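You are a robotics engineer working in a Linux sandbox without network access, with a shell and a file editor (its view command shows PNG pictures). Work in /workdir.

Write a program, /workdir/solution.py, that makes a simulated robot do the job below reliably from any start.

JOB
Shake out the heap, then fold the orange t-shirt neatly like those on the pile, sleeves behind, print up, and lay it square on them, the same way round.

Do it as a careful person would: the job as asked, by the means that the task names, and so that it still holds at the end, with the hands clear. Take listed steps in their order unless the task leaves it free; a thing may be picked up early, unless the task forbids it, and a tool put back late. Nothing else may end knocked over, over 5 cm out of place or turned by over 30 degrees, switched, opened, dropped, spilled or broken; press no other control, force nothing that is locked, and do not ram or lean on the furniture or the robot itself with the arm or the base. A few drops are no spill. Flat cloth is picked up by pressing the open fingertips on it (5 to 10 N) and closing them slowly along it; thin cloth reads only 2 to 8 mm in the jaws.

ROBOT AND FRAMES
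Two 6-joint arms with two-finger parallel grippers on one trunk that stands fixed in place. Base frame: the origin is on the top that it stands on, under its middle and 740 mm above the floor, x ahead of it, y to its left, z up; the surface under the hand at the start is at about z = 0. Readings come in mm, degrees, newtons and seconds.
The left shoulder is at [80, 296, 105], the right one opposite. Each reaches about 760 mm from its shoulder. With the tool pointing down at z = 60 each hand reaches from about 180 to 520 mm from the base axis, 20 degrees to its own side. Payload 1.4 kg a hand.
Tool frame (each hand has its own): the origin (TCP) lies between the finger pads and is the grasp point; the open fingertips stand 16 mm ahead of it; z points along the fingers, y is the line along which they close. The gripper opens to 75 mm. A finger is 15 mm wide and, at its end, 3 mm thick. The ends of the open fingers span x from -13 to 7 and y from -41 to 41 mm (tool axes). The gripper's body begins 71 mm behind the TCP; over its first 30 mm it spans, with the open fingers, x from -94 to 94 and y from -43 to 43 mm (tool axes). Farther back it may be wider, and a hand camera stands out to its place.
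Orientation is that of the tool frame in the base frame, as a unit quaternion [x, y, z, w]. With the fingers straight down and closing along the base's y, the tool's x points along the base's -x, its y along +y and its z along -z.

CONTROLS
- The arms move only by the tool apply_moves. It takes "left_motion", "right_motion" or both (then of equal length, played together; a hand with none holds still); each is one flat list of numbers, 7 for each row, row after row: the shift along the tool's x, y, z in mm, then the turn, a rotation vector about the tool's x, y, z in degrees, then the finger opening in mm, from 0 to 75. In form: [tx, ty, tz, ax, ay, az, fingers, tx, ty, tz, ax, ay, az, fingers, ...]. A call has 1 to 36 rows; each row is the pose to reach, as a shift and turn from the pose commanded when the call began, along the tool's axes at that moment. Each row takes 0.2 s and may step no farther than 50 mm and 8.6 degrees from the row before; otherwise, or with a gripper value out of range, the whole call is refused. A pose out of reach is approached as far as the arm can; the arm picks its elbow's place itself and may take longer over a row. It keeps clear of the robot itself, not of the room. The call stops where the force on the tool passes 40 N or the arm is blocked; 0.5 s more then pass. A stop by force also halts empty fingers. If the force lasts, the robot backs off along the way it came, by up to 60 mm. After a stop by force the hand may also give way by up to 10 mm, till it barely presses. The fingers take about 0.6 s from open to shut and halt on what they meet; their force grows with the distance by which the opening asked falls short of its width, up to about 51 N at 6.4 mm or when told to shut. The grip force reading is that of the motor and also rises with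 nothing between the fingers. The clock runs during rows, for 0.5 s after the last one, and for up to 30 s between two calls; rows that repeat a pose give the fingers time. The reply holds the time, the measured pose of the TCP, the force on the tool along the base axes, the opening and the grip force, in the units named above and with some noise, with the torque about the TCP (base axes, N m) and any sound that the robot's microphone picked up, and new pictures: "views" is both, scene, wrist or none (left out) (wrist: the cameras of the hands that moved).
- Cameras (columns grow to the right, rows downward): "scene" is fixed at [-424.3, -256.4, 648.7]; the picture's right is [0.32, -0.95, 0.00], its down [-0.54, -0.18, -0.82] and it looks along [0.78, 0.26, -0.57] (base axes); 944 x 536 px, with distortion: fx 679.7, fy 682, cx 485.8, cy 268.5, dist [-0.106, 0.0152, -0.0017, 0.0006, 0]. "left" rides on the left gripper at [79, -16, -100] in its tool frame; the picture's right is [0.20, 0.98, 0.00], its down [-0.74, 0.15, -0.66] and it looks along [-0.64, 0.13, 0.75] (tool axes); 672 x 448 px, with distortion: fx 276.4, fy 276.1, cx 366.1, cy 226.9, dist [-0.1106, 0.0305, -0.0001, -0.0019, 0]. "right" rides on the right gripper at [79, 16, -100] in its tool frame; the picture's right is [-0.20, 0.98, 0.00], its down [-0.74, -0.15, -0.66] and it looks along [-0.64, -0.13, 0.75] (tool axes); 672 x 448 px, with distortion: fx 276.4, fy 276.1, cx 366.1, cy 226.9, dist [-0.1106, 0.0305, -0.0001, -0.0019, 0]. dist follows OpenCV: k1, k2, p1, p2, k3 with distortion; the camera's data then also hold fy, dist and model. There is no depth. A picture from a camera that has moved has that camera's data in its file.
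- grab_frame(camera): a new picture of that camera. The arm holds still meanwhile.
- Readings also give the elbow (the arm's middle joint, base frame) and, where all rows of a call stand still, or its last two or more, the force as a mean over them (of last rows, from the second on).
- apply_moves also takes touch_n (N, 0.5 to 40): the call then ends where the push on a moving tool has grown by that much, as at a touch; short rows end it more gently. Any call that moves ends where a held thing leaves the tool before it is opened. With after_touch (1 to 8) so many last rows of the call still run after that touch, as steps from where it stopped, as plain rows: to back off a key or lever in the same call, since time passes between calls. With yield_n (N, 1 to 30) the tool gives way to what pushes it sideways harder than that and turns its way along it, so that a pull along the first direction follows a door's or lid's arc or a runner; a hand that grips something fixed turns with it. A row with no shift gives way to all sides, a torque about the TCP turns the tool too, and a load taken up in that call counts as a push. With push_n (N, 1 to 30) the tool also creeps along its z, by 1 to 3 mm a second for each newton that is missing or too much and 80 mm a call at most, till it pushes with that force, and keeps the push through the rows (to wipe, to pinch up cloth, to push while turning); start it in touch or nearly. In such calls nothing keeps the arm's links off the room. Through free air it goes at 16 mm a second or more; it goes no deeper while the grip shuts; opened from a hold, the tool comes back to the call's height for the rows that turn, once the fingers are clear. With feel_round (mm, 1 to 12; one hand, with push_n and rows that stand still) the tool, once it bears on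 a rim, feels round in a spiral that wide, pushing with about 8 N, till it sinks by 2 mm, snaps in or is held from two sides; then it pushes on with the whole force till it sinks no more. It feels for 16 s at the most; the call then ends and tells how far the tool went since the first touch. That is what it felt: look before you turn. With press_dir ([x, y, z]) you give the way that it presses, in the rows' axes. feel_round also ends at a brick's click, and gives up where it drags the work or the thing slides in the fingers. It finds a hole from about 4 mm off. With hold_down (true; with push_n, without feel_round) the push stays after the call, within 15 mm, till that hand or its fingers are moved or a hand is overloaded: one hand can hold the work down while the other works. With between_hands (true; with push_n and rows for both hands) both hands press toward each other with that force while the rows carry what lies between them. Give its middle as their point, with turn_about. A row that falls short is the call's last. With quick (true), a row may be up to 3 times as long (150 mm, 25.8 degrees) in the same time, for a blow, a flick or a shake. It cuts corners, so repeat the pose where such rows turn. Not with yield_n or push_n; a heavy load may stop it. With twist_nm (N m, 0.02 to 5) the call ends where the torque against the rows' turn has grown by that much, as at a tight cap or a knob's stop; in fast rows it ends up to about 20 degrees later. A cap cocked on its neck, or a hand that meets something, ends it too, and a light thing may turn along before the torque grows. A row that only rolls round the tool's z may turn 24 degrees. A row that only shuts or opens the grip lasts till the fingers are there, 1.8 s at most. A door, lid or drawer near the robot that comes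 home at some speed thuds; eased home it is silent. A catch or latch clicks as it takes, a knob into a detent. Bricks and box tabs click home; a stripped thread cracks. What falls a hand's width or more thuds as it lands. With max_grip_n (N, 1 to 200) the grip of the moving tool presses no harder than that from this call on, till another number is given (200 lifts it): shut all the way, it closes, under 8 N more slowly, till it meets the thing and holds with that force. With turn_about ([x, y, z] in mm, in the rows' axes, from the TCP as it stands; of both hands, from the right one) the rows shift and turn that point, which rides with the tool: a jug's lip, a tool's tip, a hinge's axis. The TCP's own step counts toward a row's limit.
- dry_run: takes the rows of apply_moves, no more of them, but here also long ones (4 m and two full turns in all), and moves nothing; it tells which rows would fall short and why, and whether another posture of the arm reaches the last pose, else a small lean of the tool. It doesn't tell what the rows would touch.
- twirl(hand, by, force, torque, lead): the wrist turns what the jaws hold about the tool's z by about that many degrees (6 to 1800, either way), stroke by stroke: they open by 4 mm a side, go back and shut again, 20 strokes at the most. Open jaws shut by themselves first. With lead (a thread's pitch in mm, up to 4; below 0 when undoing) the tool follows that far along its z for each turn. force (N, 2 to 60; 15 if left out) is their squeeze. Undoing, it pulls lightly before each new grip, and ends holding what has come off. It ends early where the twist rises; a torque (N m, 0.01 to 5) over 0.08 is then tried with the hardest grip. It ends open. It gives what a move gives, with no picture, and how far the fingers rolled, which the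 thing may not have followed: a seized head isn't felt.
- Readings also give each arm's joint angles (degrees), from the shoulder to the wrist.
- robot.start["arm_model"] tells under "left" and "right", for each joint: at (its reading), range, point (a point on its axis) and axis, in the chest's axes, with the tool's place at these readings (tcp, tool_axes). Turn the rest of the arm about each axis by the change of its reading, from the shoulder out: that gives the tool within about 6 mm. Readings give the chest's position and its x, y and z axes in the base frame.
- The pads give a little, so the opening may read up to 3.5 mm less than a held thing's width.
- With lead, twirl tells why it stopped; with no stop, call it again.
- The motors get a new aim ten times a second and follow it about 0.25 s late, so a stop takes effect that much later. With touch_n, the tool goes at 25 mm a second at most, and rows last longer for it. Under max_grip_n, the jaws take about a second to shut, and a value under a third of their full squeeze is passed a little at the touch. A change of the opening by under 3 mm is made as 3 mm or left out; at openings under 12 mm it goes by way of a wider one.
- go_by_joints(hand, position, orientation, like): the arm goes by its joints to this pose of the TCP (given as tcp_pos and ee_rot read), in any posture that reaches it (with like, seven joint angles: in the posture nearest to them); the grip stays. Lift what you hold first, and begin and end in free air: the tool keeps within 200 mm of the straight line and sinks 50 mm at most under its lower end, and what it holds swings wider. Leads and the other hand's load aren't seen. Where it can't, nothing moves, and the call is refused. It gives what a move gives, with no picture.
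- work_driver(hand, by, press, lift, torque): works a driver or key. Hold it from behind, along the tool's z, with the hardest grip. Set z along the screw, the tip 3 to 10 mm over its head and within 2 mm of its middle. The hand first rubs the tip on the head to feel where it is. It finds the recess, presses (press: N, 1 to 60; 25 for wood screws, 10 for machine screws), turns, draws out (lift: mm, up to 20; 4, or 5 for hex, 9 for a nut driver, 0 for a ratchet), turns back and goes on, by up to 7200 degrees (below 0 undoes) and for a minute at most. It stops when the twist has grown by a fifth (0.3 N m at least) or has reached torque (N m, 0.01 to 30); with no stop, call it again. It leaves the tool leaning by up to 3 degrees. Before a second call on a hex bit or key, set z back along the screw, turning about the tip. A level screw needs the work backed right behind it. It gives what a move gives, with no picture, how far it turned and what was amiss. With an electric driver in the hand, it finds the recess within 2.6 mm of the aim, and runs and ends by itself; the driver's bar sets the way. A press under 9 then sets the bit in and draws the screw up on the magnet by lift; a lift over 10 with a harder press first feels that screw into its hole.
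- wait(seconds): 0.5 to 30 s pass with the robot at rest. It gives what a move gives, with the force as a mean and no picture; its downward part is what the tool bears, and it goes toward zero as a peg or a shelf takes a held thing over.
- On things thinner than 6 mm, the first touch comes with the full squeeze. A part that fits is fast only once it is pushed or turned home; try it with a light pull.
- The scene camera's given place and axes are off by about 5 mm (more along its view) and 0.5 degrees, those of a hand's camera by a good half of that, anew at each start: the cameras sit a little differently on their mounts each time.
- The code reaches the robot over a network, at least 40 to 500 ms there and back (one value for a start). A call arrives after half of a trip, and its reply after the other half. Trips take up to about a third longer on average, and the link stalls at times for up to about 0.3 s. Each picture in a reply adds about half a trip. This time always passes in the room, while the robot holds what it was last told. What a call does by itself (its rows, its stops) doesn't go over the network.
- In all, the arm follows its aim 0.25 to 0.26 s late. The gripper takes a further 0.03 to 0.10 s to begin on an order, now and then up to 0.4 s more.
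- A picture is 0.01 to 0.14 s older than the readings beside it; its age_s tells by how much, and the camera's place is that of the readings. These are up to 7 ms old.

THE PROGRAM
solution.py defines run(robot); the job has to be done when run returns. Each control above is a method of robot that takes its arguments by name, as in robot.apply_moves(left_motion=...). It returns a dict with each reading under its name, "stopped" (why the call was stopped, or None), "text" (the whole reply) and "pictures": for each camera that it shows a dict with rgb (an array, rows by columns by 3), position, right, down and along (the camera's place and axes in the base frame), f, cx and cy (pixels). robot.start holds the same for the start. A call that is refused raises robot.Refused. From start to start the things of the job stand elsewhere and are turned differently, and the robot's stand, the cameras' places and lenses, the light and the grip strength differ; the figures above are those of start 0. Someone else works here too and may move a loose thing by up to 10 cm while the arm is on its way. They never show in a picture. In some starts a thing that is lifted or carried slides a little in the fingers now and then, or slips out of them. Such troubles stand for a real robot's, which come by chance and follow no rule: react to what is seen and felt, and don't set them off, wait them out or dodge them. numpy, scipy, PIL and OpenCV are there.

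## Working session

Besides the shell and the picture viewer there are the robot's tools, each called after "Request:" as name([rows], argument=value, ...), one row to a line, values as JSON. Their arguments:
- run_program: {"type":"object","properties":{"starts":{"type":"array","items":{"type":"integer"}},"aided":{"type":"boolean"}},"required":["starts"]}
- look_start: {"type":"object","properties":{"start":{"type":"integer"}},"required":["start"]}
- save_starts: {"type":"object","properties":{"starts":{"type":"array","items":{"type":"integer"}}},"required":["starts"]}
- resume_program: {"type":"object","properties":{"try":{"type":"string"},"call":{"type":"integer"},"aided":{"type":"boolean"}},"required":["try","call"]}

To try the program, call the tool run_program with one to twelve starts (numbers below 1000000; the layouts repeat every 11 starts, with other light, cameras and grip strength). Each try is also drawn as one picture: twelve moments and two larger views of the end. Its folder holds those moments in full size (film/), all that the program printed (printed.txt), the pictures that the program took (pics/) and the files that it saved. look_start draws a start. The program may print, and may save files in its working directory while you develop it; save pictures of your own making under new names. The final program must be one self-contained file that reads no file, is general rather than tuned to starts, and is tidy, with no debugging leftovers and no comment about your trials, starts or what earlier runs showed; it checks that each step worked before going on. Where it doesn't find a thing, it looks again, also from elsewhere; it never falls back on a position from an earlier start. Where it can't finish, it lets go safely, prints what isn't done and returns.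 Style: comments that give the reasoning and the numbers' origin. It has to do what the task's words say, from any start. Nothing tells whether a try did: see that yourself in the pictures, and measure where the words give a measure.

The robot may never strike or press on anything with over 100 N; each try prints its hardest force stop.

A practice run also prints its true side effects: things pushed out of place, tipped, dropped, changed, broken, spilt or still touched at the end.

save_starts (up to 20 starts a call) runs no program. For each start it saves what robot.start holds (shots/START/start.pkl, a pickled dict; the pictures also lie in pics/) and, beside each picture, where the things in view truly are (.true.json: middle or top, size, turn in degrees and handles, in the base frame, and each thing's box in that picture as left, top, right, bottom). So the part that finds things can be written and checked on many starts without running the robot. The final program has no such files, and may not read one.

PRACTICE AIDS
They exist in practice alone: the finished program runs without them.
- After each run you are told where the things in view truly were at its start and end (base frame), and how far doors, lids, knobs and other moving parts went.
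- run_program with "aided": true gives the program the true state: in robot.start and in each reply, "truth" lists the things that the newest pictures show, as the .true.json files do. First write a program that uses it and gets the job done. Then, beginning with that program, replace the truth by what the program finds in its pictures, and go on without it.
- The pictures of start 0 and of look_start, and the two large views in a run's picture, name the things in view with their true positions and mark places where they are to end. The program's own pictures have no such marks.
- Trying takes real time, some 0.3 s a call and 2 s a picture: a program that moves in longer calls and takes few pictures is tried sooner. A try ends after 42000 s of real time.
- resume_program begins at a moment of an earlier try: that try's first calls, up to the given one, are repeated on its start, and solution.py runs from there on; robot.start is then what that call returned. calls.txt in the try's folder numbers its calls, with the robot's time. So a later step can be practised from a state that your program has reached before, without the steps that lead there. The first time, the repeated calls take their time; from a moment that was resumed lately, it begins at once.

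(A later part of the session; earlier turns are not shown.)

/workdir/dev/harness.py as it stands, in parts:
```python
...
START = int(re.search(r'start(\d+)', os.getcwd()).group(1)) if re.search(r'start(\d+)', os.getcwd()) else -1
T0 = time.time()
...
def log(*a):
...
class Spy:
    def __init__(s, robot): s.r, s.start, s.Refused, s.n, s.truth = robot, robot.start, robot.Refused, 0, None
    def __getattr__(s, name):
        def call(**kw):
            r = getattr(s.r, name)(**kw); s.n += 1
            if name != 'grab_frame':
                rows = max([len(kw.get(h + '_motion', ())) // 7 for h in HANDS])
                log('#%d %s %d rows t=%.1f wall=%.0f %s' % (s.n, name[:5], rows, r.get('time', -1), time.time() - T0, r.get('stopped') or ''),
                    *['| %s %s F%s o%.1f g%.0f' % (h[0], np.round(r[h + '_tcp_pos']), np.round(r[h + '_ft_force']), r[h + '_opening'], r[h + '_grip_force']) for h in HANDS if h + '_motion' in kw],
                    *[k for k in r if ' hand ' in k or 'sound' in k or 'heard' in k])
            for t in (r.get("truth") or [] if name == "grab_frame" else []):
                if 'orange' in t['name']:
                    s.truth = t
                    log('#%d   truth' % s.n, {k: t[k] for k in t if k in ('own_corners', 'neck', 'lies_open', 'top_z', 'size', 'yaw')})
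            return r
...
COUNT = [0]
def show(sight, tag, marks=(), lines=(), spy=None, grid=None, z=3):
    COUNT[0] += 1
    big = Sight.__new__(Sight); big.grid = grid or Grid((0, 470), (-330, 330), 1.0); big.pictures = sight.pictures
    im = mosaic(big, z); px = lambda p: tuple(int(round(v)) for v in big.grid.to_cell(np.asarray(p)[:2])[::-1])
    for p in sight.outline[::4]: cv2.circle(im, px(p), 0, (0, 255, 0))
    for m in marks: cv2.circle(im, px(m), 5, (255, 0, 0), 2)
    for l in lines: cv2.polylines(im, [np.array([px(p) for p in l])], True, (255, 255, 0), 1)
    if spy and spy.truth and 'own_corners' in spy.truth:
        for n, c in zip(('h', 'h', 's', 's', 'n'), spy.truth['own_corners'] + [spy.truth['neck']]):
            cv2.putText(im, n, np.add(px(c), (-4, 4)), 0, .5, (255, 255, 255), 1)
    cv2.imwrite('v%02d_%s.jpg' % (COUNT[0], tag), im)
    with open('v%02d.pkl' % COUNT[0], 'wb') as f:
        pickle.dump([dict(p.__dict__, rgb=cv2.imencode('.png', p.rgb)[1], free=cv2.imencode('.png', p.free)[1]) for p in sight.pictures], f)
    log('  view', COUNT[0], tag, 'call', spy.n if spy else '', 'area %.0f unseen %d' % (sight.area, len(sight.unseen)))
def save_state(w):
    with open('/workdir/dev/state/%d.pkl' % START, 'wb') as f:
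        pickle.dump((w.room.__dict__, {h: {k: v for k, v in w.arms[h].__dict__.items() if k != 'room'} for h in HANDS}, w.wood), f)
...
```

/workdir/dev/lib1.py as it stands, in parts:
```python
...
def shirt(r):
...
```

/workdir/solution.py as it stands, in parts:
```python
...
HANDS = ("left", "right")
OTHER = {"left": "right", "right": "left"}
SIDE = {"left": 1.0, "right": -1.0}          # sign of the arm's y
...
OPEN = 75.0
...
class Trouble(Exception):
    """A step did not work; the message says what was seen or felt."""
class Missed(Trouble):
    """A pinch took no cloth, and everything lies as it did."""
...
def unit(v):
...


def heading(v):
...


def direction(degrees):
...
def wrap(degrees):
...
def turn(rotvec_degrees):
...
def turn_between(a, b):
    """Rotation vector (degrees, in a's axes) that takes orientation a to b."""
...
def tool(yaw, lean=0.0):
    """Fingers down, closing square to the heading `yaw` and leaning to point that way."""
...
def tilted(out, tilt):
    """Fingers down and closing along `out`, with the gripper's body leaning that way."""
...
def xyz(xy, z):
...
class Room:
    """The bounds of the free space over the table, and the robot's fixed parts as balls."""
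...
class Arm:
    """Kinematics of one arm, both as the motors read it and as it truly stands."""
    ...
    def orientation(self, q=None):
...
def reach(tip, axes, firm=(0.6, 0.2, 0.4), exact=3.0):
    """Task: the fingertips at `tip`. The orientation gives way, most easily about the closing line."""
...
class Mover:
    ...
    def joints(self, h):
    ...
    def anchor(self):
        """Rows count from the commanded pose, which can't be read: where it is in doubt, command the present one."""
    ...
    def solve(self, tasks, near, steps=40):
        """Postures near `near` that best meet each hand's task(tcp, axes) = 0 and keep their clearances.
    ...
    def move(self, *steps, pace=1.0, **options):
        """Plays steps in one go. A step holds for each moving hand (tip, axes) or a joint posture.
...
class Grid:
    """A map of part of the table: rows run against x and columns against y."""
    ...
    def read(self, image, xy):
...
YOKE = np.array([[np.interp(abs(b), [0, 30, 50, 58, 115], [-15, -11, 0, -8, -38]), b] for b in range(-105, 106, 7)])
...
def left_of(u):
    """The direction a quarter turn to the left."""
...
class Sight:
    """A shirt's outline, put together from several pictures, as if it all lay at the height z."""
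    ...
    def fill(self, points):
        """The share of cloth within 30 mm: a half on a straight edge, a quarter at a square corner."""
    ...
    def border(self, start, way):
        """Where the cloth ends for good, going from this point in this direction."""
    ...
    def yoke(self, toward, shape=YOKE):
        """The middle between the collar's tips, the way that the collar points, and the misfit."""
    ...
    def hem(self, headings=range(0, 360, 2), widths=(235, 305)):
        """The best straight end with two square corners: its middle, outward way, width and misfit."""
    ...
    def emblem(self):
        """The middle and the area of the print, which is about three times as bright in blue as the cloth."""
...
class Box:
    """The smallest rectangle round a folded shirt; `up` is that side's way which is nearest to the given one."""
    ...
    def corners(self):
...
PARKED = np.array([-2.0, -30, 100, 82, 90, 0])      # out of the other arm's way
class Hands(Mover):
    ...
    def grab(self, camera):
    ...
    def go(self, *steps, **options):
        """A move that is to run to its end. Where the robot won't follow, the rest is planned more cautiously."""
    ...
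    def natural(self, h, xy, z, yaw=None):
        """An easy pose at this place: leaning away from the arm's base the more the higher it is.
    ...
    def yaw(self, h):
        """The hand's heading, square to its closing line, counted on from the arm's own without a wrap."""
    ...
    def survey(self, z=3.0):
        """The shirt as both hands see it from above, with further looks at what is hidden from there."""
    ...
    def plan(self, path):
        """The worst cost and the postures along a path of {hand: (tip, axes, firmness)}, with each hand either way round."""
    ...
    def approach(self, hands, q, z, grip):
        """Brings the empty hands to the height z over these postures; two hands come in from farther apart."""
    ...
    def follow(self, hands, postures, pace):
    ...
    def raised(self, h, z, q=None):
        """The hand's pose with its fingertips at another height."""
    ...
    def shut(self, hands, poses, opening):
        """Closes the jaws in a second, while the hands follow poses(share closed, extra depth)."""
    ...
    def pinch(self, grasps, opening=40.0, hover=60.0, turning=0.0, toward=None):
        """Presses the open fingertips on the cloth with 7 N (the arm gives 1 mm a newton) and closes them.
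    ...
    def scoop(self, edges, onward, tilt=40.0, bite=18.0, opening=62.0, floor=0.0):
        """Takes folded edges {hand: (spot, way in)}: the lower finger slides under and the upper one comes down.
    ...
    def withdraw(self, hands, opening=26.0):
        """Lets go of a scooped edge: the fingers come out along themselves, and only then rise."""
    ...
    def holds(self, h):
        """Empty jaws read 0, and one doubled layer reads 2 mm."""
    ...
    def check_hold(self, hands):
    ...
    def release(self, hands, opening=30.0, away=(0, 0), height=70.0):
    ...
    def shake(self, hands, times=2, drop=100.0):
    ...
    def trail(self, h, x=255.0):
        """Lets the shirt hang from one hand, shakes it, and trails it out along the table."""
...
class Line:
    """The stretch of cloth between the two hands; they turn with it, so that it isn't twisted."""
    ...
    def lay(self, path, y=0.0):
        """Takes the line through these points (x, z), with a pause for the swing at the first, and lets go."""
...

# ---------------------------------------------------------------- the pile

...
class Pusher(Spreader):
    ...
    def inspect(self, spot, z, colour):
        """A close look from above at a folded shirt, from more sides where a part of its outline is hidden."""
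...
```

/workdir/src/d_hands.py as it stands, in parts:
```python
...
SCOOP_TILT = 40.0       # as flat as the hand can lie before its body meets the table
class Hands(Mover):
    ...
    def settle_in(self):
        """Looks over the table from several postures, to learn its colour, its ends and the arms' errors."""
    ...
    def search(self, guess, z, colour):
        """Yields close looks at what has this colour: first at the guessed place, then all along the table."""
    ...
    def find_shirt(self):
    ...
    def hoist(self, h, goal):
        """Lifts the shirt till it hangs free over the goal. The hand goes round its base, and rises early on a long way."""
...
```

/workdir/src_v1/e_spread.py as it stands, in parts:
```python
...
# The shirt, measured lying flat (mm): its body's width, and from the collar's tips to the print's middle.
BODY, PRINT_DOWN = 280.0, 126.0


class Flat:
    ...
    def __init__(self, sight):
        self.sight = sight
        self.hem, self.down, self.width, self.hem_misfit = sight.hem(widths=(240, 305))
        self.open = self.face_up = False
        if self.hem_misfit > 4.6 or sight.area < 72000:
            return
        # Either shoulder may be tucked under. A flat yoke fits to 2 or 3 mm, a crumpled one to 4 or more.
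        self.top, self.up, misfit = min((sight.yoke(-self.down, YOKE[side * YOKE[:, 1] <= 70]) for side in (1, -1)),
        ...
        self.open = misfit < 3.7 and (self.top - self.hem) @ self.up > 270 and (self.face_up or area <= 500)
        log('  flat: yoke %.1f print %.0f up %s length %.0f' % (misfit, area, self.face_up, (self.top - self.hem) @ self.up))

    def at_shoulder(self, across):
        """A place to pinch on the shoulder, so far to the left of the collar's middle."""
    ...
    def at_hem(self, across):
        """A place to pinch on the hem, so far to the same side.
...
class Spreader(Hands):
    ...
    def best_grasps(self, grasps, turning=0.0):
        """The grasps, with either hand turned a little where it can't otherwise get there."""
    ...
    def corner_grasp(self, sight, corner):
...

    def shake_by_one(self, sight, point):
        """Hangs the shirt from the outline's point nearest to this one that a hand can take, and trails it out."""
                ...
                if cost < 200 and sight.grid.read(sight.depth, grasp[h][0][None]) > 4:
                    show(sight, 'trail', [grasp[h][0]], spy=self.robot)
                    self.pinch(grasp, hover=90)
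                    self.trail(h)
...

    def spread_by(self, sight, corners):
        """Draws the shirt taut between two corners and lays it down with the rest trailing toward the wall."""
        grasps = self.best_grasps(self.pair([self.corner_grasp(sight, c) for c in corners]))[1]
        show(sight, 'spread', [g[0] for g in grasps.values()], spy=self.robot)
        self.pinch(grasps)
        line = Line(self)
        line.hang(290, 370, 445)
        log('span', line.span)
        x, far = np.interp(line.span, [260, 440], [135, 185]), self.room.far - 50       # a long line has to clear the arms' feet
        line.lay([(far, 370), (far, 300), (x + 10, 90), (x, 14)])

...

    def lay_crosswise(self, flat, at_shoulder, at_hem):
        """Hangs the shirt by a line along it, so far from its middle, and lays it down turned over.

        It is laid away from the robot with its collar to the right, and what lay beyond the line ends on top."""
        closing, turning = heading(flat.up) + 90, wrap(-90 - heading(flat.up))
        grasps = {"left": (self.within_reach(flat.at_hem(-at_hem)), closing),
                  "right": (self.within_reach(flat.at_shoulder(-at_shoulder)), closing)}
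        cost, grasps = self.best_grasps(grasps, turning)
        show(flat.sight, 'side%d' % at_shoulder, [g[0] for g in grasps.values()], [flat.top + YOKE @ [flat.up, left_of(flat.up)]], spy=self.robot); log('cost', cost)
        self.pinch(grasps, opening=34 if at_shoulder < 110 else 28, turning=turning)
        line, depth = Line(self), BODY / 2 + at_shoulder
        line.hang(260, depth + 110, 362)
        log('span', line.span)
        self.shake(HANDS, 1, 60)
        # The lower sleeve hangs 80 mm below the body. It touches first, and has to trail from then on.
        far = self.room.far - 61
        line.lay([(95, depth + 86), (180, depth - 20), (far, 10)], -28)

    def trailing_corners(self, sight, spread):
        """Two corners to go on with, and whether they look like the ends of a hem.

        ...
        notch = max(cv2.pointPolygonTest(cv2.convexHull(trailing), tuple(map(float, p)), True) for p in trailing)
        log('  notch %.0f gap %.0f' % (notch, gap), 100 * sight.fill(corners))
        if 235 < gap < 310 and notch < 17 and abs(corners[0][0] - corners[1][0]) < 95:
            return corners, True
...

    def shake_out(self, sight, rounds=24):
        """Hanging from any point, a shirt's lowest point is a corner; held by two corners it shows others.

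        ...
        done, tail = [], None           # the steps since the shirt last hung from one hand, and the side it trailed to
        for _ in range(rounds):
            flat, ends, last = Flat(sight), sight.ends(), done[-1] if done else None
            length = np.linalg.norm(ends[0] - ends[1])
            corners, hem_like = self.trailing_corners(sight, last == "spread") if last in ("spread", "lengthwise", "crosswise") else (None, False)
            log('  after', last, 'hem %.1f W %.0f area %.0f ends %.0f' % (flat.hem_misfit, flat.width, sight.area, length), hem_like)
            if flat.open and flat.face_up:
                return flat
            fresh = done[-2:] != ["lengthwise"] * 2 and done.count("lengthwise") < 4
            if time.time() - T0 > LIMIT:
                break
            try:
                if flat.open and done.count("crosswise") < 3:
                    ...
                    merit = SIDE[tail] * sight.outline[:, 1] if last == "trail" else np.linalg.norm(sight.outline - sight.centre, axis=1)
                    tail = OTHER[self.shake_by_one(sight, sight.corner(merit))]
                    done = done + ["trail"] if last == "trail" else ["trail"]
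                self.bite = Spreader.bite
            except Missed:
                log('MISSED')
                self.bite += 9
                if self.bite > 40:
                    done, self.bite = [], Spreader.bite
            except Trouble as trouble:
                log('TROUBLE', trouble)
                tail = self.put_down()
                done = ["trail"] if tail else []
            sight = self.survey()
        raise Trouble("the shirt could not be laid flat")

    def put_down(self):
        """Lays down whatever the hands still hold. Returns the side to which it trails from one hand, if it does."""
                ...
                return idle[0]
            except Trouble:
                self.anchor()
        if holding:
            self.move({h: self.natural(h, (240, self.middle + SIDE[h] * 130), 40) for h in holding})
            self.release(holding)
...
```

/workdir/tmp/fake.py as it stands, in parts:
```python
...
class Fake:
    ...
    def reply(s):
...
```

```bash
cd /workdir; python3 - <<'EOF'
import re
p = 'src/e_spread.py'
s = open(p).read()
s = s[:s.index('# ---------------------------------------------------------------- the pile')] if '# ---------------------------------------------------------------- the pile' in s else s
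def rep(old, new):
    global s
    assert old in s, old[:70]; s = s.replace(old, new, 1)
a, b = s.index('    def shake_by_one'), s.index('    def spread_by')
s = s[:a] + '''    def floor(self, spot):
        """The height of what lies under the cloth here; None where that changes too near for a pinch."""
        return 0.0

    def take(self, sight, point):
        """Pinches the shirt at the outline's point nearest to this one that a hand can get at. Returns that hand."""
        for corner in [point] + sorted(sight.outline[::12], key=lambda p: np.linalg.norm(p - point)):
            spot, closing = self.corner_grasp(sight, corner)
            if self.floor(spot) is None or sight.grid.read(sight.depth, spot[None]) < 4:
                continue
            for h in sorted(HANDS, key=lambda h: -SIDE[h] * spot[1]):
                cost, grasp = self.best_grasps({h: (spot, closing)})
                if cost < 200:
                    show(sight, 'take', [spot], spy=self.robot)  #D
                    self.pinch(grasp, hover=90, floor=self.floor(spot))
                    return h
        raise Trouble("no hand can get at the shirt")

''' + s[b:]
rep('''        show(sight, 'spread', [g[0] for g in grasps.values()], spy=self.robot)
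''', '''        show(sight, 'spread', [g[0] for g in grasps.values()], spy=self.robot)  #D
''')
s = s.replace("        log('span', line.span)\n", "        log('span', line.span)  #D\n")
rep("spy=self.robot)\n        self.pinch(grasps, opening=36)", "spy=self.robot)  #D\n        self.pinch(grasps, opening=36)")
rep("(self.top - self.hem) @ self.up))\n", "(self.top - self.hem) @ self.up))  #D\n")
rep("100 * sight.fill(corners))\n", "100 * sight.fill(corners))  #D\n")
a, b = s.index('    def lay_crosswise'), s.index('    def trailing_corners')
s = s[:a] + '''    def lay_crosswise(self, flat, at_shoulder, at_hem):
        """Hangs the shirt by a line along it, so far from its middle, and lays it down turned over.

        It is laid away from the robot with its collar to the leading hand's side, and what lay beyond the line ends on top."""
        side = SIDE[self.lead]
        closing, turning = heading(flat.up) + 90, wrap(90 * side - heading(flat.up))
        grasps = {self.lead: (self.within_reach(flat.at_shoulder(side * at_shoulder)), closing),
                  OTHER[self.lead]: (self.within_reach(flat.at_hem(side * at_hem)), closing)}
        cost, grasps = self.best_grasps(grasps, turning)
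        show(flat.sight, 'side%d' % at_shoulder, [g[0] for g in grasps.values()], [flat.top + YOKE @ [flat.up, left_of(flat.up)]], spy=self.robot); log('cost', cost)  #D
        self.pinch(grasps, opening=34 if at_shoulder < 110 else 28, turning=turning)
        line, depth = Line(self), BODY / 2 + at_shoulder
        line.hang(260, depth + 110, 362)
        log('span', line.span)  #D
        self.shake(HANDS, 1, 60)
        # The lower sleeve hangs 80 mm below the body. It touches first, and has to trail from then on.
        # The shift along the table shares the stretch to the shirt's two ends fairly between the arms.
        line.lay([(95, depth + 86), (180, depth - 20), (self.room.far - 61, 10)], 28 * side)

''' + s[b:]
rep('''    def shake_out(self, sight, rounds=24):''', '''    def shake_out(self):''')
rep('''        for _ in range(rounds):
            flat, ends''', '''        while self.reply["time"] < PATIENCE:
            sight = self.find_shirt()
            flat, ends''')
rep("length), hem_like)\n", "length), hem_like)  #D\n")
rep('''            if time.time() - T0 > LIMIT:
                break
''', '''            if time.time() - T0 > LIMIT: raise SystemError('wall limit')  #D
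''')
rep('''                    tail = OTHER[self.shake_by_one(sight, sight.corner(merit))]
                    done = done + ["trail"] if last == "trail" else ["trail"]
''', '''                    h = self.take(sight, sight.corner(merit))
                    self.trail(h)
                    done, tail = done + ["trail"] if last == "trail" else ["trail"], OTHER[h]
''')
rep("                log('MISSED')\n", "                log('MISSED')  #D\n")
rep('''            except Trouble as trouble:
                log('TROUBLE', trouble)
''', '''            except Trouble:
                log('TROUBLE', traceback.format_exc().splitlines()[-1])  #D
''')
rep("            sight = self.survey()\n        raise", "        raise")
rep("(240, self.middle + SIDE[h] * 130), 40)", "(240, SIDE[h] * 130), 70)")
rep('''BODY, PRINT_DOWN = 280.0, 126.0
''', '''BODY, PRINT_DOWN = 280.0, 126.0
PATIENCE = 1800.0           # seconds after which the shirt is not taken up again: some eighty handlings
''')
open(p, 'w').write(s.rstrip() + '\n')
EOF
cat > src/f_pile.py <<'EOF'


# ---------------------------------------------------------------- the pile

PILE_TOP = 41.0             # two folded shirts, from the parallax of their top

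# The pushes to choose from: the course from the pile's heading, the length, and the turn on the way.
# Two fingertips 80 mm apart can steer the pile round a radius of 130 mm; 230 mm leaves a reserve.
PUSHES = np.array([(side, length, share * min(np.degrees(length / 230), 34))
                   for side in range(0, 360, 90) for length in range(25, 400, 15) for share in np.linspace(-1, 1, 7)])

# Points round the robot's foot plates, its shoulders' columns and its mast.
FEET = np.array([[x, side * y] for side in (1, -1) for x, y in (
    (20, 400), (60, 400), (100, 400), (100, 350), (116, 300), (100, 250), (100, 200), (60, 200), (20, 200), (40, 40), (55, 0))], float)


def along_arcs(pose, push, share=1.0):
    """Where these shares of these pushes take a pose (x, y, heading)."""
    side, length, bend = push[..., 0], share * push[..., 1], share * push[..., 2]
    chord, course = length * np.sinc(bend / 360.0), np.radians(pose[..., 2] + side + bend / 2)
    return np.stack([pose[..., 0] + chord * np.cos(course), pose[..., 1] + chord * np.sin(course), pose[..., 2] + bend], -1)


class Pusher(Spreader):
    """Finds the pile, and slides it over the table with the open fingertips against its lowest shirt."""

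    pile = None         # its pose when it was last seen
    half = None         # half its length and width
    load = None         # once the orange shirt hides the pile: its pose less the pile's

    def floor(self, spot):
        if self.half is None:
            return 0.0
        up = direction(self.pile[2])
        outside = (np.abs([up, left_of(up)] @ (spot - self.pile[:2])) - self.half).max()
        return 0.0 if outside > 45 else PILE_TOP if outside < -25 else None

    def find_pile(self, guess):
        """Looks for the pile near the guessed pose, and then elsewhere."""
        up = direction(guess[2]) if len(guess) > 2 else None
        # A folded shirt is rounded, and its outline from above lies about two thirds up.
        colour, z = (blueness, PILE_TOP - 9) if self.load is None else (redness, PILE_TOP + 24)
        for sight in self.search(guess[:2], z, colour):
            box = Box(sight, up)
            show_box(self, sight, box, 'pile', z)  #D
            if box.fill > 0.8 and 140 < box.size.min() and box.size.max() < 240:
                pose = np.r_[box.centre, wrap(heading(box.up))]
                if self.load is None:
                    # The collar's low tips hardly count in the outline, which puts its middle 7 mm back.
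                    self.pile, self.half = pose + xyz(7 * box.up, 0), box.size / 2 + [6, 3]
                else:
                    self.pile = pose - self.load
                return
        raise Trouble("the pile is not to be seen")

    def cramped(self, poses, sides, keep_off):
        """By how much the pile, or the hand behind it, lacks room or reach along each row of poses."""
        room, xy = self.room, poses[..., :2]
        up, course = (np.moveaxis(direction(poses[..., 2] + turned), 0, -1) for turned in (0, sides[:, None]))
        tips = xy - (self.half[sides.astype(int) // 90 % 2, None, None] + 7) * course
        # Upright, the hand's body stands 100 mm back from its fingertips, and 56 mm to each side.
        body, body_size = tips - 100 * course, 56 * np.abs(left_of(course))
        size = self.half[0] * np.abs(up) + self.half[1] * np.abs(left_of(up))
        high, low = np.maximum(xy + size, body + body_size), np.minimum(xy - size, body - body_size)
        misses = [high[..., 0] + 12 - room.far, high[..., 1] + 15 - room.left, room.right + 15 - low[..., 1], -45 - tips[..., 0]]
        for point in np.vstack([FEET, keep_off]):
            misses.append(np.minimum(self.half[0] - np.abs(((point - xy) * up).sum(-1)),
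                                     self.half[1] - np.abs(((point - xy) * left_of(up)).sum(-1))) + 6)
        radii = np.array([np.linalg.norm(tips - self.arms[h].base, axis=-1) for h in HANDS])
        return np.maximum(np.max(misses, 0).max(1), np.maximum(165 - radii, radii - 550).max(2).min(0))

    def push_postures(self, pose, push):
        """The worst cost, the hand and the postures for one push, from 22 mm short of the pile on."""
        poses = np.vstack([along_arcs(pose, np.array([push[0], -22, 0])),
                           along_arcs(pose, push, np.linspace(0, 1, 2 + int(push[1] / 60)))])
        courses, found = poses[:, 2] + push[0], []
        tips = poses[:, :2] - (self.half[int(push[0]) // 90 % 2] + 7) * direction(courses).T
        # The fingers lean toward the pile by 25 degrees, so that only their tips touch it; their backs slope by 20 more.
        for h, (face, lean) in itertools.product(HANDS, ((180, -25), (0, 45))):
            outward = heading(tips[0] - self.arms[h].base)
            roll = wrap(courses[0] + face - outward)
            if abs(roll) > 135 or np.linalg.norm(tips - self.arms[h].base, axis=1).max() > 560:
                continue
            q = {OTHER[h]: PARKED, h: np.array([-SIDE[h] * outward, 5, 115, 50, 90, np.clip(SIDE[h] * roll, -110, 110)])}
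            path, worst = [], 0.0
            for tip, course in zip(tips, courses):
                axes, upright = tool(course + face, lean), tool(course + face, lean - 25 * np.sign(lean))

                def task(tcp, now):
                    # The tips lie level and square to the course; the lean may go, but only down to upright.
                    across = now[:, :, 1] @ np.array([xyz(direction(course), 0), [0, 0, 1]]).T
                    return np.hstack([reach(xyz(tip, 10), axes, (0, 0.15, 0))(tcp, now), 200 * across,
                                      np.maximum(turn_between(upright, now)[:, 1:2] * np.sign(lean), 0)])

                q, cost = self.solve({h: task}, q)
                path, worst = path + [q], max(worst, cost)
            found.append((worst, h, path))
        return min(found, key=lambda f: f[0], default=(np.inf, None, None))

    def plan_push(self, goal, slack, keep_off):
        """The first push of the best route of up to three, or None if none is worth it; `slack` weighs x, y and heading."""
        def miss(poses):
            return (((poses - goal) / slack) ** 2).sum(-1)

        effort = 1.6 + PUSHES[:, 1] / 500 + (PUSHES[:, 2] / 35) ** 2
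        poses, spent, routes, found = self.pile[None], np.zeros(1), np.zeros((1, 0), int), []
        for depth in range(3):
            ends, costs = along_arcs(poses[:, None], PUSHES), spent[:, None] + effort
            # All first and second pushes are followed up, but only the promising last ones.
            order = np.argsort(costs + miss(ends) * (depth == 2), axis=None)[:40000 if depth == 2 else None]
            before, push = np.unravel_index(order, costs.shape)
            # The pile may start in a tight place; then it only must not get tighter.
            tight = [self.cramped(along_arcs(poses[before, None], PUSHES[push, None], shares), PUSHES[push, 0], keep_off)
                     for shares in (np.linspace(0, 1, 7), np.zeros(1))]
            free = tight[0] <= np.clip(tight[1], 0, 8 * (depth == 0)) + 1
            poses, spent, routes = ends[before, push][free], costs[before, push][free], np.c_[routes[before], push][free]
            found += [((spent + miss(poses))[i], routes[i]) for i in np.argsort(spent + miss(poses))[:3000]]
            distinct = np.unique(np.round(poses / [14, 14, 5]), axis=0, return_index=True)[1]
            poses, spent, routes = poses[distinct], spent[distinct], routes[distinct]
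        tried = {}

        def within_reach(pose, push):
            key = tuple(np.round(np.r_[pose, push] / [25, 25, 8, 1, 40, 10]))            # near pushes fare alike
            if key not in tried and len(tried) < 150:
                tried[key] = self.push_postures(pose, push)[0] < 120
            return tried.get(key, False)

        for cost, route in sorted(found, key=lambda f: f[0]):
            starts = itertools.accumulate(PUSHES[route], along_arcs, initial=self.pile)
            if cost < miss(self.pile) and all(itertools.starmap(within_reach, zip(starts, PUSHES[route]))):
                log('  push plan', *PUSHES[route], '%.1f' % cost, len(tried))  #D
                return PUSHES[route[0]]
        return None

    def push(self, push):
        _, h, path = self.push_postures(self.pile, push)
        arm, course = self.arms[h], direction(self.pile[2] + push[0])

        def beside(q, way, back, z):
            return {h: (xyz(arm.tip(q)[:2] - back * way, z), arm.orientation(q)), "pace": 0.6}

        self.travel(self.postures({h: beside(path[0][h], course, 12, 130)[h]}, path[0]), OPEN)
        # The tips feel for the table and then keep clear of it: sliding on it tips first, they would jam.
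        if not self.move(beside(path[0][h], course, 6, 14), {**beside(path[0][h], course, 6, -2), "rows": 2}):
            level = min(arm.tip(self.joints(h))[2], 8)
            log('level', level)  #D
            self.move(beside(path[0][h], course, 3, level + 13),
                      *[{**beside(q[h], course, 0, level + 13), "pace": 0.35} for q in path[1:]])
        shots(self, 'push')  #D
        self.anchor()
        self.go(*[beside(arm.q, direction(heading(course) + push[2]), 24, z) for z in (max(arm.tip()[2], 16), 130)])

    def slide(self, goal, slack, keep_off=np.zeros((0, 2))):
        """Slides the pile to the goal, and looks after each push where it has got to."""
        for _ in range(9):
            goal = np.array([*goal[:2], self.pile[2] + wrap(goal[2] - self.pile[2])])
            push = self.plan_push(goal, slack, keep_off) if np.linalg.norm((self.pile - goal) / slack) > 1.5 else None
            if push is None:
                break
            log('  expect', along_arcs(self.pile, push))  #D
            self.push(push)
            self.find_pile(along_arcs(self.pile, push))
        log('SLID', self.pile, 'goal', goal)  #D
        if np.abs((self.pile - goal) / slack).max() > 2.3:
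            raise Trouble("the pile could not be slid to its place")
EOF
cat > src/g_fold.py <<'EOF'


# ---------------------------------------------------------------- folding

class Strip:
    """The shirt lying crosswise, back up and collar to the given side, with its far side folded in."""

    def __init__(self, sight, side):
        self.sight, along = sight, side * sight.outline[:, 1]
        edge = np.array([sight.border(np.array([sight.centre[0], side * t]), direction(0))
                         for t in np.linspace(along.min() + 30, along.max() - 70, 12)])
        slope, offset = np.polyfit(edge[:, 1], edge[:, 0], 1)
        self.up = side * unit([slope, 1.0])
        self.inward = side * left_of(self.up)
        self.top, _, misfit = sight.yoke(self.up, YOKE[np.abs(YOKE[:, 1]) <= 63])
        self.half = (self.top - [offset, 0]) @ self.inward
        self.origin = self.top - self.half * self.inward
        self.length = (self.top - sight.border(self.top - 200 * self.up, -self.up)) @ self.up
        self.widths = np.array([self.width(down) for down in (60, 100, 140, 200, 280, self.length - 30)])
        log('strip half %.0f length %.0f misfit %.1f head %.0f out %.0f print %.0f' % (self.half, self.length, misfit, heading(self.up), -self.across(sight.outline).min(), sight.emblem()[1]), np.round(self.widths), self.origin)  #D
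        show(sight, 'strip', [self.top], [[self.at(0, 0), self.at(self.length, 0), self.at(self.length, self.widths[-1]), self.at(0, self.widths[0])]], z=sight.z)  #D
        # The limits are those that still give a packet within the stated 25 mm and 15 mm.
        if misfit > 5.5 or not 66 < self.half < 104 or not 350 < self.length < 410 or sight.emblem()[1] > 700:
            raise Trouble("the shirt does not lie smooth on its front")
        if abs(slope) > 0.25 or self.across(sight.outline).min() < -18:
            raise Trouble("the shirt's far side is not folded in straight")

    def at(self, down, across):
        """The place so far down from the collar's tips, and so far in from the far edge."""
        return self.origin - down * self.up + across * self.inward

    def across(self, point):
        return (point - self.origin) @ self.inward

    def width(self, down):
        return self.across(self.sight.border(self.at(down, 40), self.inward))


class Packet(Box):
    """The folded shirt, if it is as large as it should be, square, and has its print in the middle below the collar."""

    def __init__(self, sight, up, like):
        super().__init__(sight, up)
        self.sight, (emblem, area) = sight, sight.emblem()
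        frame = np.array([self.up, left_of(self.up)])
        outline = (sight.outline - self.centre) @ frame.T
        show_box(None, sight, self, 'packet', sight.z); log('  print', area, None if emblem is None else frame @ (emblem - self.centre), 'extent', outline.min(0), outline.max(0), 'like', like)  #D
        if self.fill < 0.87 or np.abs(self.size - like).max() > 24 or (np.abs(outline) - self.size / 2).max() > 16:
            raise Trouble("the folded shirt is not square, or not as large as those on the pile")
        # The print lies higher than the outline, which makes it seem up to 10 mm out of its place.
        if area < 2600 or np.abs(frame @ (emblem - self.centre) - [outline[:, 0].max() - PRINT_DOWN, 0]).max() > 25:
            raise Trouble("the folded shirt does not show its collar and print in the middle")


class Folder(Pusher):
    """Folds the flat shirt and lays it on the pile."""

    def fold_near_side(self, strip):
        """Takes the near sleeve's tip and the hem's corner over a line that mirrors the far edge."""
        sight, up, inward = strip.sight, strip.up, strip.inward
        # The cloth is springy and spreads by some 10 mm when it is doubled again, most at the hem.
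        width = np.clip(2 * strip.half, *(2 * self.half[1] + np.array([-12, 2])))
        lines = {self.lead: width, OTHER[self.lead]: width - 10}
        if strip.widths[-1] < width + 25:
            raise Trouble("the hem's near corner is tucked under")
        tip = sight.outline[(strip.across(sight.outline) - 1000 * ((sight.outline - strip.top) @ up < -220)).argmax()]
        side = sight.border(strip.at(strip.length - 40, width), inward)
        corner, way = sight.border(side - 13 * inward, -up) + 13 * up, sight.inward(tip)
        cost, grasps = self.best_grasps({OTHER[self.lead]: (corner, heading(inward)),
                                         self.lead: (self.within_reach(tip + 15 * way), heading(way))})
        log('cost', cost, 'sleeve tip', strip.across(tip), 'width', width)  #D
        show(sight, 'fold1', [g[0] for g in grasps.values()] + [strip.top], [[strip.at(0, 0), strip.at(strip.length, 0), strip.at(strip.length, width - 10), strip.at(0, width)]], spy=self.robot)  #D
        self.pinch(grasps, opening=30)
        start = {h: self.arms[h].tip()[:2] for h in HANDS}
        # The fold's loop and the height at which the hands let go take up 24 mm.
        travel = {h: 2 * (strip.across(start[h]) - lines[h]) - 24 for h in HANDS}
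        axes = {h: tool(self.yaw(h)) for h in HANDS}
        log('travel', travel)  #D

        def pose(h, share):
            gone, left = share * travel[h], (1 - share) * travel[h]
            z = min(0.4 * travel[h] + 18, 24 + 0.95 * gone, 18 + left)
            return xyz(start[h] - gone * inward, z), turn(35 * share * np.cross([0, 0, 1], xyz(-inward, 0))) @ axes[h]

        self.go(*[{h: pose(h, share) for h in HANDS} for share in (0.05, 0.2, 0.35, 0.5, 0.65, 0.8, 0.92, 1)], pace=0.55)
        self.release(HANDS, 28, -8 * inward, 60)

    def fold_in_half(self, strip):
        """Takes both shoulders over to the hem, which brings the print to the top."""
        if np.abs(strip.widths - 2 * self.half[1]).max() > 30:
            raise Trouble("the shirt's sides are not folded in evenly")
        # The hands hold 44 mm below the collar's tips: any lower, and the collar flops back.
        up, down, inset, opening, loft = strip.up, 44.0, 15.0, 38.0, 85.0
        far, near = self.lead, OTHER[self.lead]
        anchors = {far: strip.at(down, inset), near: strip.at(down, np.median(strip.widths[:3]) - inset)}
        middle, span = (strip.widths[-1] + strip.widths[3]) / 4, np.linalg.norm(anchors[far] - anchors[near])
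        # The collar ends just past the hem. The cloth in the jaws and the loops at both ends of the way take 52 mm.
        ends = {h: strip.at(strip.length + 52 - down, middle + out * span / 2) for h, out in ((far, -1), (near, 1))}
        found = []
        for slants in ((15, 35), (15, 15), (30, 30), (20, 45), (45, 45), (45, 20)):       # turned apart till both hands have room
            outs = {h: direction(heading(up) - SIDE[h] * slant) for h, slant in zip((near, far), slants)}
            path = [{h: (xyz(anchors[h] + gap / 2 * outs[h], 0), tilted(outs[h], 6), (1.5, 0.2, 0.4)) for h in HANDS}
                    for gap in (opening, 0)]
            for share, z, pitch, firm in ((0.04, 30, 0, 0.4), (0.25, loft, 0, 0.3), (0.5, loft, 0, 0.3),
                                          (0.78, loft, -10, 0.3), (1, 24, -15, 0.5)):
                nod = turn(pitch * np.cross([0, 0, 1], xyz(up, 0)))
                path.append({h: (xyz(anchors[h] + share * (ends[h] - anchors[h]), z), nod @ tilted(outs[h], 0), (firm, 0.2, 0.4))
                             for h in HANDS})
            found.append((*self.plan(path), outs))
            log('  half', slants, '%.0f' % found[-1][0])  #D
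            if found[-1][0] < 200:
                break
        cost, postures, outs = min(found, key=lambda f: f[0])
        show(strip.sight, 'half', list(anchors.values()) + [anchors[h] + opening * outs[h] for h in HANDS] + list(ends.values()), spy=self.robot)  #D
        if cost > 1500:
            raise Trouble("the hands can't get at the shoulders")
        q = postures[0]
        self.approach(HANDS, q, 60, opening)
        self.go({**{h: self.raised(h, 18, q[h]) for h in HANDS}, "pace": 0.6}, {**{h: self.raised(h, -2, q[h]) for h in HANDS}, "rows": 2})
        level = {h: self.arms[h].tip(self.joints(h))[2] for h in HANDS}
        log('level', level)  #D
        # The inner finger stays in its place, and the outer one sweeps all layers of the shoulder against it.
        self.shut(HANDS, lambda share, more: {h: (xyz(anchors[h] + (1 - share) * opening / 2 * outs[h], level[h] - 7 - 2 * share - more),
                                                  self.arms[h].orientation(q[h])) for h in HANDS}, opening)
        if not all(self.holds(h) for h in HANDS):
            self.release(HANDS)
            raise Missed("a hand did not get its shoulder")
        self.follow(HANDS, postures[2:], 0.55)
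        shots(self, 'down', ('scene',))  #D
        # The opening fingers brush on for 30 mm, which lays the collar flat.
        poses = {h: (self.arms[h].tip(), self.arms[h].orientation()) for h in HANDS}
        self.go(*[{**{h: (tip + xyz(-ahead * up, rise), axes) for h, (tip, axes) in poses.items()}, "grip": 24.0, "rows": 3}
                  for ahead, rise in ((0, 5), (30, 10), (35, 70))])

    def swing_round(self, packet, goal):
        """Tows the packet by the middle of its fold to the goal; it swings round behind the hand like a trailer."""
        h, up = self.lead, packet.up
        edge = packet.sight.border(packet.centre, -up)
        hitch, course, path = edge + 16 * up, heading(up), []
        # A square that is dragged by its edge pivots about a point 140 mm behind the grip.
        for step in np.tile((goal - hitch) / 6, (6, 1)):
            axle = hitch + 140 * direction(course)
            hitch = hitch + step
            course += wrap(heading(axle - hitch) - course)
            path.append({h: (xyz(hitch, 14), tilted(-direction(course), SCOOP_TILT), (0.4, 0.4, 0.6))})
        log('course', course)  #D
        self.follow([h], self.scoop({h: (edge, up)}, path, 16, 58), 0.45)
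        self.withdraw([h])

    def carry(self, packet, floor=0.0):
        """Lifts the packet by both sides just below the shoulders, and lays it on the pile with its fold first."""
        up, down, bite = packet.up, 62.0, 20.0
        ahead, hang, pile_up = packet.size[0] / 2 - down, packet.size[0] - down, direction(self.pile[2])
        edges = {h: (packet.sight.border(packet.centre + ahead * up, SIDE[h] * left_of(up)), -SIDE[h] * left_of(up)) for h in HANDS}
        span = np.linalg.norm(edges["left"][0] - edges["right"][0]) - 2 * bite
        start, end = (edges["left"][0] + edges["right"][0]) / 2, self.pile[:2] + ahead * pile_up
        turning = wrap(self.pile[2] - heading(up))

        def pose(centre, z, turned, raised):
            way = direction(heading(up) + turned * turning)
            nod = turn(raised * 40 * np.cross(xyz(way, 0), [0, 0, 1]))          # the jaws turn with the hanging cloth
            return {h: (xyz(centre + SIDE[h] * span / 2 * left_of(way), z), nod @ tilted(SIDE[h] * left_of(way), SCOOP_TILT), (0.3, 0.3, 0.3))
                    for h in HANDS}

        # Up and down, the hands follow the curve on which the cloth peels off without being dragged.
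        high, lifted, over = PILE_TOP + hang + 30, start - 0.75 * hang * up, end - (hang + 5) * pile_up
        path = [pose(start - 0.08 * hang * up, floor + 0.3 * hang, 0, 0.3), pose(start - 0.35 * hang * up, floor + 0.7 * hang, 0, 0.7),
                pose(lifted, high, 0, 1), pose((lifted + over) / 2, high, 0.5, 1), pose(over, high, 1, 1),
                pose(over + 10 * pile_up, high - 35, 1, 1), pose(end - 0.38 * hang * pile_up, PILE_TOP + 0.65 * hang, 1, 0.6),
                pose(end - 0.1 * hang * pile_up, PILE_TOP + 0.3 * hang, 1, 0.25), pose(end, PILE_TOP + 8, 1, 0)]
        postures = self.scoop(edges, path, bite, 62, floor)
        self.follow(HANDS, postures[:5] + postures[4:5] * 2, 0.5)           # with a pause for the swing
        shots(self, 'over')  #D
        self.check_hold(HANDS)
        self.follow(HANDS, postures[5:], 0.4)
        self.withdraw(HANDS)
EOF
cat > src/h_job.py <<'EOF'


# ---------------------------------------------------------------- the job

# The shirt is handled between the arms. Both hands can lay it on the pile only there, too, so the pile is
# slid in for that and back afterwards. Places are (x, y toward the leading hand's side).
STACKING, WAITING, READY, ASIDE, BEYOND = np.array([[288.0, 200], [295, 400], [170, -70], [250, -130], [230, 625]])


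class Worker(Folder):
    """Takes the steps in their order, and starts afresh from the heap where one of them went wrong."""

    home = None         # the pose in which the pile is to be left

    def place(self, spot):
        return spot * [1, SIDE[self.lead]]

    def insist(self, step):
        """Looks and tries again where the fingers took nothing."""
        for _ in range(3):
            try:
                return step()
            except Missed:
                log('MISSED')  #D
        raise Trouble("the fingers keep missing the cloth")

    def check_pile(self):
        """Looks at the pile afresh. If someone has moved it meanwhile, it is to end moved as much."""
        before = self.pile
        self.find_pile(before)
        if np.linalg.norm((self.pile - before)[:2]) > 35:
            self.home = self.home + self.pile - before
            log('PILE MOVED', self.pile - before)  #D

    def set_aside(self, spot):
        """Puts the shirt down in a heap at this place."""
        sight = self.find_shirt()
        h = self.take(sight, sight.corner(-np.linalg.norm(sight.outline - spot, axis=1)))
        self.hoist(h, spot)
        self.go(*[{h: self.natural(h, spot, z), "pace": 0.7} for z in (300, 60)])
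        self.release([h])

    def make_room(self):
        """Slides the pile out from between the arms, if it is there, after taking the shirt off it and out of its way."""
        side = SIDE[self.lead]
        if abs(self.pile[1]) > WAITING[1] - 50:
            return
        in_the_way = side * (self.find_shirt().centre[1] - self.pile[1]) > 150
        self.insist(lambda: self.set_aside(self.place(BEYOND if in_the_way else ASIDE)))
        self.load = None
        self.find_pile(self.pile)
        self.slide([*self.place(WAITING), self.home[2]], np.array([20, 12, 20]))

    def packet(self, up, on_pile=False):
        sight = self.inspect(self.pile[:2], PILE_TOP + 26, redness) if on_pile else self.survey(20)
        return Packet(sight, up, 2 * self.half + [0, 6])          # the pile's rounded sides make it look 6 mm narrower

    def fold(self):
        """Folds the shirt, and leaves it turned so that both hands can take it by its sides. Returns the packet."""
        side = SIDE[self.lead]
        # Each pinch gathers some cloth, and the fold comes 7 mm inside the place where the fingers took it.
        self.insist(lambda: self.lay_crosswise(self.shake_out(), self.half[1] + 6, self.half[1] - 2))
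        self.insist(lambda: self.fold_near_side(Strip(self.survey(8), side)))
        self.insist(lambda: self.fold_in_half(Strip(self.survey(10), side)))
        self.insist(lambda: self.swing_round(self.packet(direction(-90 * side)), self.place(READY)))
        return self.packet(direction(-45 * side))

    def stack(self, packet):
        """Fetches the pile and lays the packet on it, and again if its edges are not within 20 mm of the pile's."""
        self.check_pile()
        self.slide([*self.place(STACKING), 0], np.array([9, 22, 9]), packet.corners())
        self.insist(lambda: self.carry(self.packet(packet.up)))
        up = direction(self.pile[2])
        for again in (True, True, False):
            packet = self.packet(up, on_pile=True)
            extent = np.percentile((packet.sight.outline - self.pile[:2]) @ np.array([up, left_of(up)]).T, [1, 99], axis=0)
            load = np.r_[packet.centre - self.pile[:2], wrap(heading(packet.up) - self.pile[2])]
            log('STACK load', load, 'edges', np.abs(extent) - self.half - [0, 3])  #D
            if np.abs(np.abs(extent) - self.half - [0, 3]).max() < 20 and abs(load[2]) < 10:
                self.load = load
                return
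            if again:
                self.insist(lambda: self.carry(packet, PILE_TOP))
        raise Trouble("the folded shirt does not lie square on the pile")

    def slide_home(self):
        self.slide(self.home, np.array([14, 14, 8]))

    def work(self):
        pictures = self.settle_in()
        try:
            guess = Sight(pictures, self.room, PILE_TOP, Grid((-60, 470), (-800, 800), 4.0), blueness).centre
        except Trouble:
            guess = self.place(WAITING)
        self.find_pile(guess)
        self.home = self.pile
        while True:
            try:
                self.make_room()
                self.stack(self.fold())
                self.slide_home()
                self.packet(direction(self.pile[2]), on_pile=True)
                return
            except Trouble:
                log('REDO', traceback.format_exc().splitlines()[-1])  #D
                if self.reply["time"] > PATIENCE:
                    raise
                self.put_down()

    def leave(self):
        """After a failure: puts the shirt down and, if it can, the pile back."""
        self.put_down()
        if self.home is not None:
            self.slide_home()


def run(robot):
    worker = Worker(robot)
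    for step in (worker.work, worker.leave):
        try:
            step()
            break
        except (Trouble, robot.Refused) as trouble:
            print("Not done:", trouble)
    worker.anchor()
    worker.move({**dict.fromkeys(HANDS, PARKED), "grip": OPEN})
EOF
python3 - <<'EOF'
s = open('/workdir/dev/harness.py').read()
s = s[:s.index('def save_state')] + '''def save_state(w, pics):
    with open('state.pkl', 'wb') as f:
        pickle.dump((w.room.__dict__, {h: {k: v for k, v in w.arms[h].__dict__.items() if k != 'room'} for h in HANDS}, w.wood, w.eyes, w.lead), f)
    with open('calib.pkl', 'wb') as f: pickle.dump([dict(p.__dict__, rgb=cv2.imencode('.png', p.rgb)[1], free=cv2.imencode('.png', p.free)[1]) for p in pics], f)
def resume(spy, path):
    w = Worker.__new__(Worker); w.robot, w.reply, w.room = spy, spy.start, Room()
    room, arms, *more = pickle.load(open(path, 'rb')); w.room.__dict__.update(room); w.arms = {}
    w.wood = more[0] if more else {(p['hand'] or 'scene'): p['wood'] for p in pickle.load(open('/workdir/runs/017_start%d/calib.pkl' % START, 'rb'))}
    w.eyes, w.lead = more[1:] if len(more) > 1 else (HANDS, 'right')
    for h in HANDS:
        a = w.arms[h] = Arm.__new__(Arm); a.__dict__.update(arms[h]); a.room = w.room
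    w.adrift = set(HANDS); w.anchor()
    for h in HANDS:
        w.arms[h].grip = OPEN if w.reply[h + '_opening'] > 15 else 0.0
    return w
real_run = run
def run(robot):
    global SPY
    SPY = Spy(robot)
    try: experiment(SPY); log('FINISHED')
    except Exception:
        log(traceback.format_exc()); print(traceback.format_exc().splitlines()[-1][-120:])
LIMIT = 1e9
SPY = None
def shots(w, tag, cams=('scene',)):
    for c in cams: cv2.imwrite('h%02d_%s_%s.jpg' % (COUNT[0], tag, c[0]), w.grab(c)['rgb'][..., ::-1])
def show_box(w, s, box, tag, z):
    x, y = box.centre
    log(tag, box.centre, '%.0f' % heading(box.up), box.size, '%.2f' % box.fill, SPY.things if SPY else '')
    show(s, tag, [box.centre + 80 * box.up], [box.corners()], spy=SPY, grid=Grid((x - 200, x + 200), (y - 280, y + 280), 1.0), z=z)
'''
s = s.replace("robot.Refused, 0, None", "robot.Refused, 0, None; s.things = ''")
s = s.replace('''            for t in (r.get("truth")''', '''            if r.get('truth') and name == 'grab_frame': s.things = [(t['name'].split()[1], t['centre'][:2], t.get('yaw', -90) + 90) for t in r['truth'] if 'shirt' in t['name']]
            for t in (r.get("truth")''')
s = s.replace("    COUNT[0] += 1\n", "    COUNT[0] += 1; spy = spy or SPY\n")
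open('/workdir/dev/harness.py', 'w').write(s)
EOF
cat > dev/mk.sh <<'EOF'
#!/bin/bash
# mk.sh experiment-file | final
cd /workdir
if [ "$1" = final ]; then cat src/[a-z]_*.py | grep -v '#D$' > solution.py
else ( echo 'import os; os.environ["OPENBLAS_NUM_THREADS"]="1"; os.environ["OMP_NUM_THREADS"]="1"'; cat src/[a-z]_*.py dev/harness.py $@ ) > solution.py; fi
python3 -m py_compile solution.py && wc -l solution.py
EOF
cat > dev/e18.py <<'EOF'
def experiment(spy):
    w = resume(spy, '/workdir/dev/state017/5.pkl')
    w.pile, w.half = np.array([281., -201, 0]), np.array([96.5, 85.5]); w.load = np.array([-7., 0, 4]); w.home = np.array([220., -485, 2])
    p = w.packet(direction(0), True)
    w.slide_home()
    w.packet(direction(w.pile[2]), True)
EOF
dev/mk.sh dev/e18.py; cat tmp/lv.py tmp/fake.py; sed -n 160,166p runs/025_start5/calls.txt; grep -n "^pile" runs/025_start5/log.txt | cut -c1-150
```

```text
1847 solution.py
import os,time,sys,glob,re,ast; ns={}
exec(open('/workdir/solution.py').read(),ns); globals().update(ns)
def loadv(path):
    out=[]
    for d in pickle.load(open(path,'rb')):
        p=Picture.__new__(Picture); p.__dict__.update(d); p.rgb=cv2.imdecode(d['rgb'],1); p.free=cv2.imdecode(d['free'],0); out.append(p)
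    return out
def room_of(run):
    r=Room(); m=re.search(r'calib \S+ (\S+) (\S+) (\S+)',open(run+'/log.txt').read())
    r.far,r.left,r.right=map(float,m.groups()) if m else (444,460,-740); return r
def truths(run):
    out={}; t=None
    for l in open(run+'/log.txt'):
        if '   truth' in l:
            try: t=ast.literal_eval(l[l.index('{'):])
            except Exception: pass
        m=re.match(r'\s+view (\d+) (\S+)',l)
        if m: out[int(m.group(1))]=(m.group(2),t)
    return out
# a kinematic stand-in for the robot, to catch programming errors and to look at planned paths
import pickle,numpy as np
from scipy.spatial.transform import Rotation as Rot
class Fake:
    class Refused(Exception): pass
    def __init__(s,ns,st=0):
        s.ns=ns; s.start=pickle.load(open(f'/workdir/shots/{st}/start.pkl','rb')); s.r=dict(s.start); s.r.pop('truth',None)
        s.arms={h:ns['Arm'](h,s.start,ns['Room']()) for h in ns['HANDS']}; s.q={h:a.zero.copy() for h,a in s.arms.items()}
        s.cmd={h:a.commanded for h,a in s.arms.items()}; s.t=0; s.worst=(1e9,)
    def ik(s,h,p,R):
        a=s.arms[h]; q=s.q[h].copy(); probe=np.vstack([np.zeros(6),.02*np.eye(6)])
        for _ in range(30):
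            t,A,_=a.read_pose(q+probe); m=np.hstack([t-p,3*s.ns['turn_between'](R,A)])
            if np.abs(m[0]).max()<.05: break
            J=(m[1:]-m[0])/.02; d=np.linalg.solve(J@J.T+.01*np.eye(6),-J@m[0]); q=np.clip(q+d*min(1,15/np.abs(d).max()),a.limits[:,0]-2,a.limits[:,1]+2)
        if np.abs(m[0]).max()>3: print('  IK miss',h,m[0].round(1),q.round())
        s.q[h]=q
    def reply(s):
        for h,a in s.arms.items():
            t,A,_=a.read_pose(s.q[h]); s.r[h+'_tcp_pos']=list(t[0]); s.r[h+'_ee_rot']=list(Rot.from_matrix(A[0]).as_quat()); s.r[h+'_joint angles']=list(np.insert(s.q[h],2,0))
        s.r['stopped']=None; s.r['text']=''; s.r['time']=s.t; return dict(s.r)
    def go_by_joints(s,**k): return s.reply()
    def grab_frame(s,camera): return s.reply()
    def wait(s,seconds): return s.reply()
    def apply_moves(s,**k):
        T={h:np.reshape(k[h+'_motion'],(-1,7)) for h in s.arms if h+'_motion' in k}; n=len(next(iter(T.values()))); base=dict(s.cmd); lim=3 if k.get('quick') else 1
        for i in range(n):
            for h,t in T.items():
                p=base[h][0]+base[h][1]@t[i,:3]; R=base[h][1]@s.ns['turn'](t[i,3:6])
                if np.linalg.norm(p-s.cmd[h][0])>50*lim or np.linalg.norm(s.ns['turn_between'](s.cmd[h][1],R))>8.6*lim or not 0<=t[i,6]<=75: raise s.Refused('row %d %s'%(i,t[i]))
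                s.cmd[h]=(p,R); s.ik(h,p,R); s.r[h+'_opening']=max(t[i,6],3)
            for h in T:
                a=s.arms[h]; a.room=s.room if hasattr(s,'room') else a.room; o=s.arms[s.ns['OTHER'][h]].balls(s.q[s.ns['OTHER'][h]])[None,:,:3]
                c=a.crowding(s.q[h][None],a.true_pose(s.q[h])[2],a.read_pose(s.q[h])[2],o)[0]
                if c.max()>6: print('  crowd',h,'row',i,'of',n,round(c.max()),'idx',c.argmax(),a.tip(s.q[h]).round())
        s.t+=.2*n+.5; return s.reply()
160 325.5 s wait
161 325.8 s grab_frame
162 327.6 s apply_moves
163 328.8 s wait
164 329.1 s grab_frame
165 329.8 s grab_frame
10:pile [ 212.9 -484.7] 2 [177.5 162.5] 0.95 [('blue', [220.0, -482.0], 2.0), ('grey', [227.0, -488.0], 0.0)]
25:pile [ 279.3 -486.6] 3 [177.2 163.9] 0.94 [('blue', [285.0, -483.0], 3.0), ('grey', [289.0, -489.0], 2.0)]
40:pile [ 286.3 -486.3] 3 [177.  164.1] 0.94 [('blue', [292.0, -483.0], 4.0), ('grey', [296.0, -489.0], 2.0)]
55:pile [ 274.3 -201.2] 7 [177.5 162.4] 0.95 [('blue', [277.0, -198.0], 7.0), ('grey', [281.0, -200.0], 5.0)]
```

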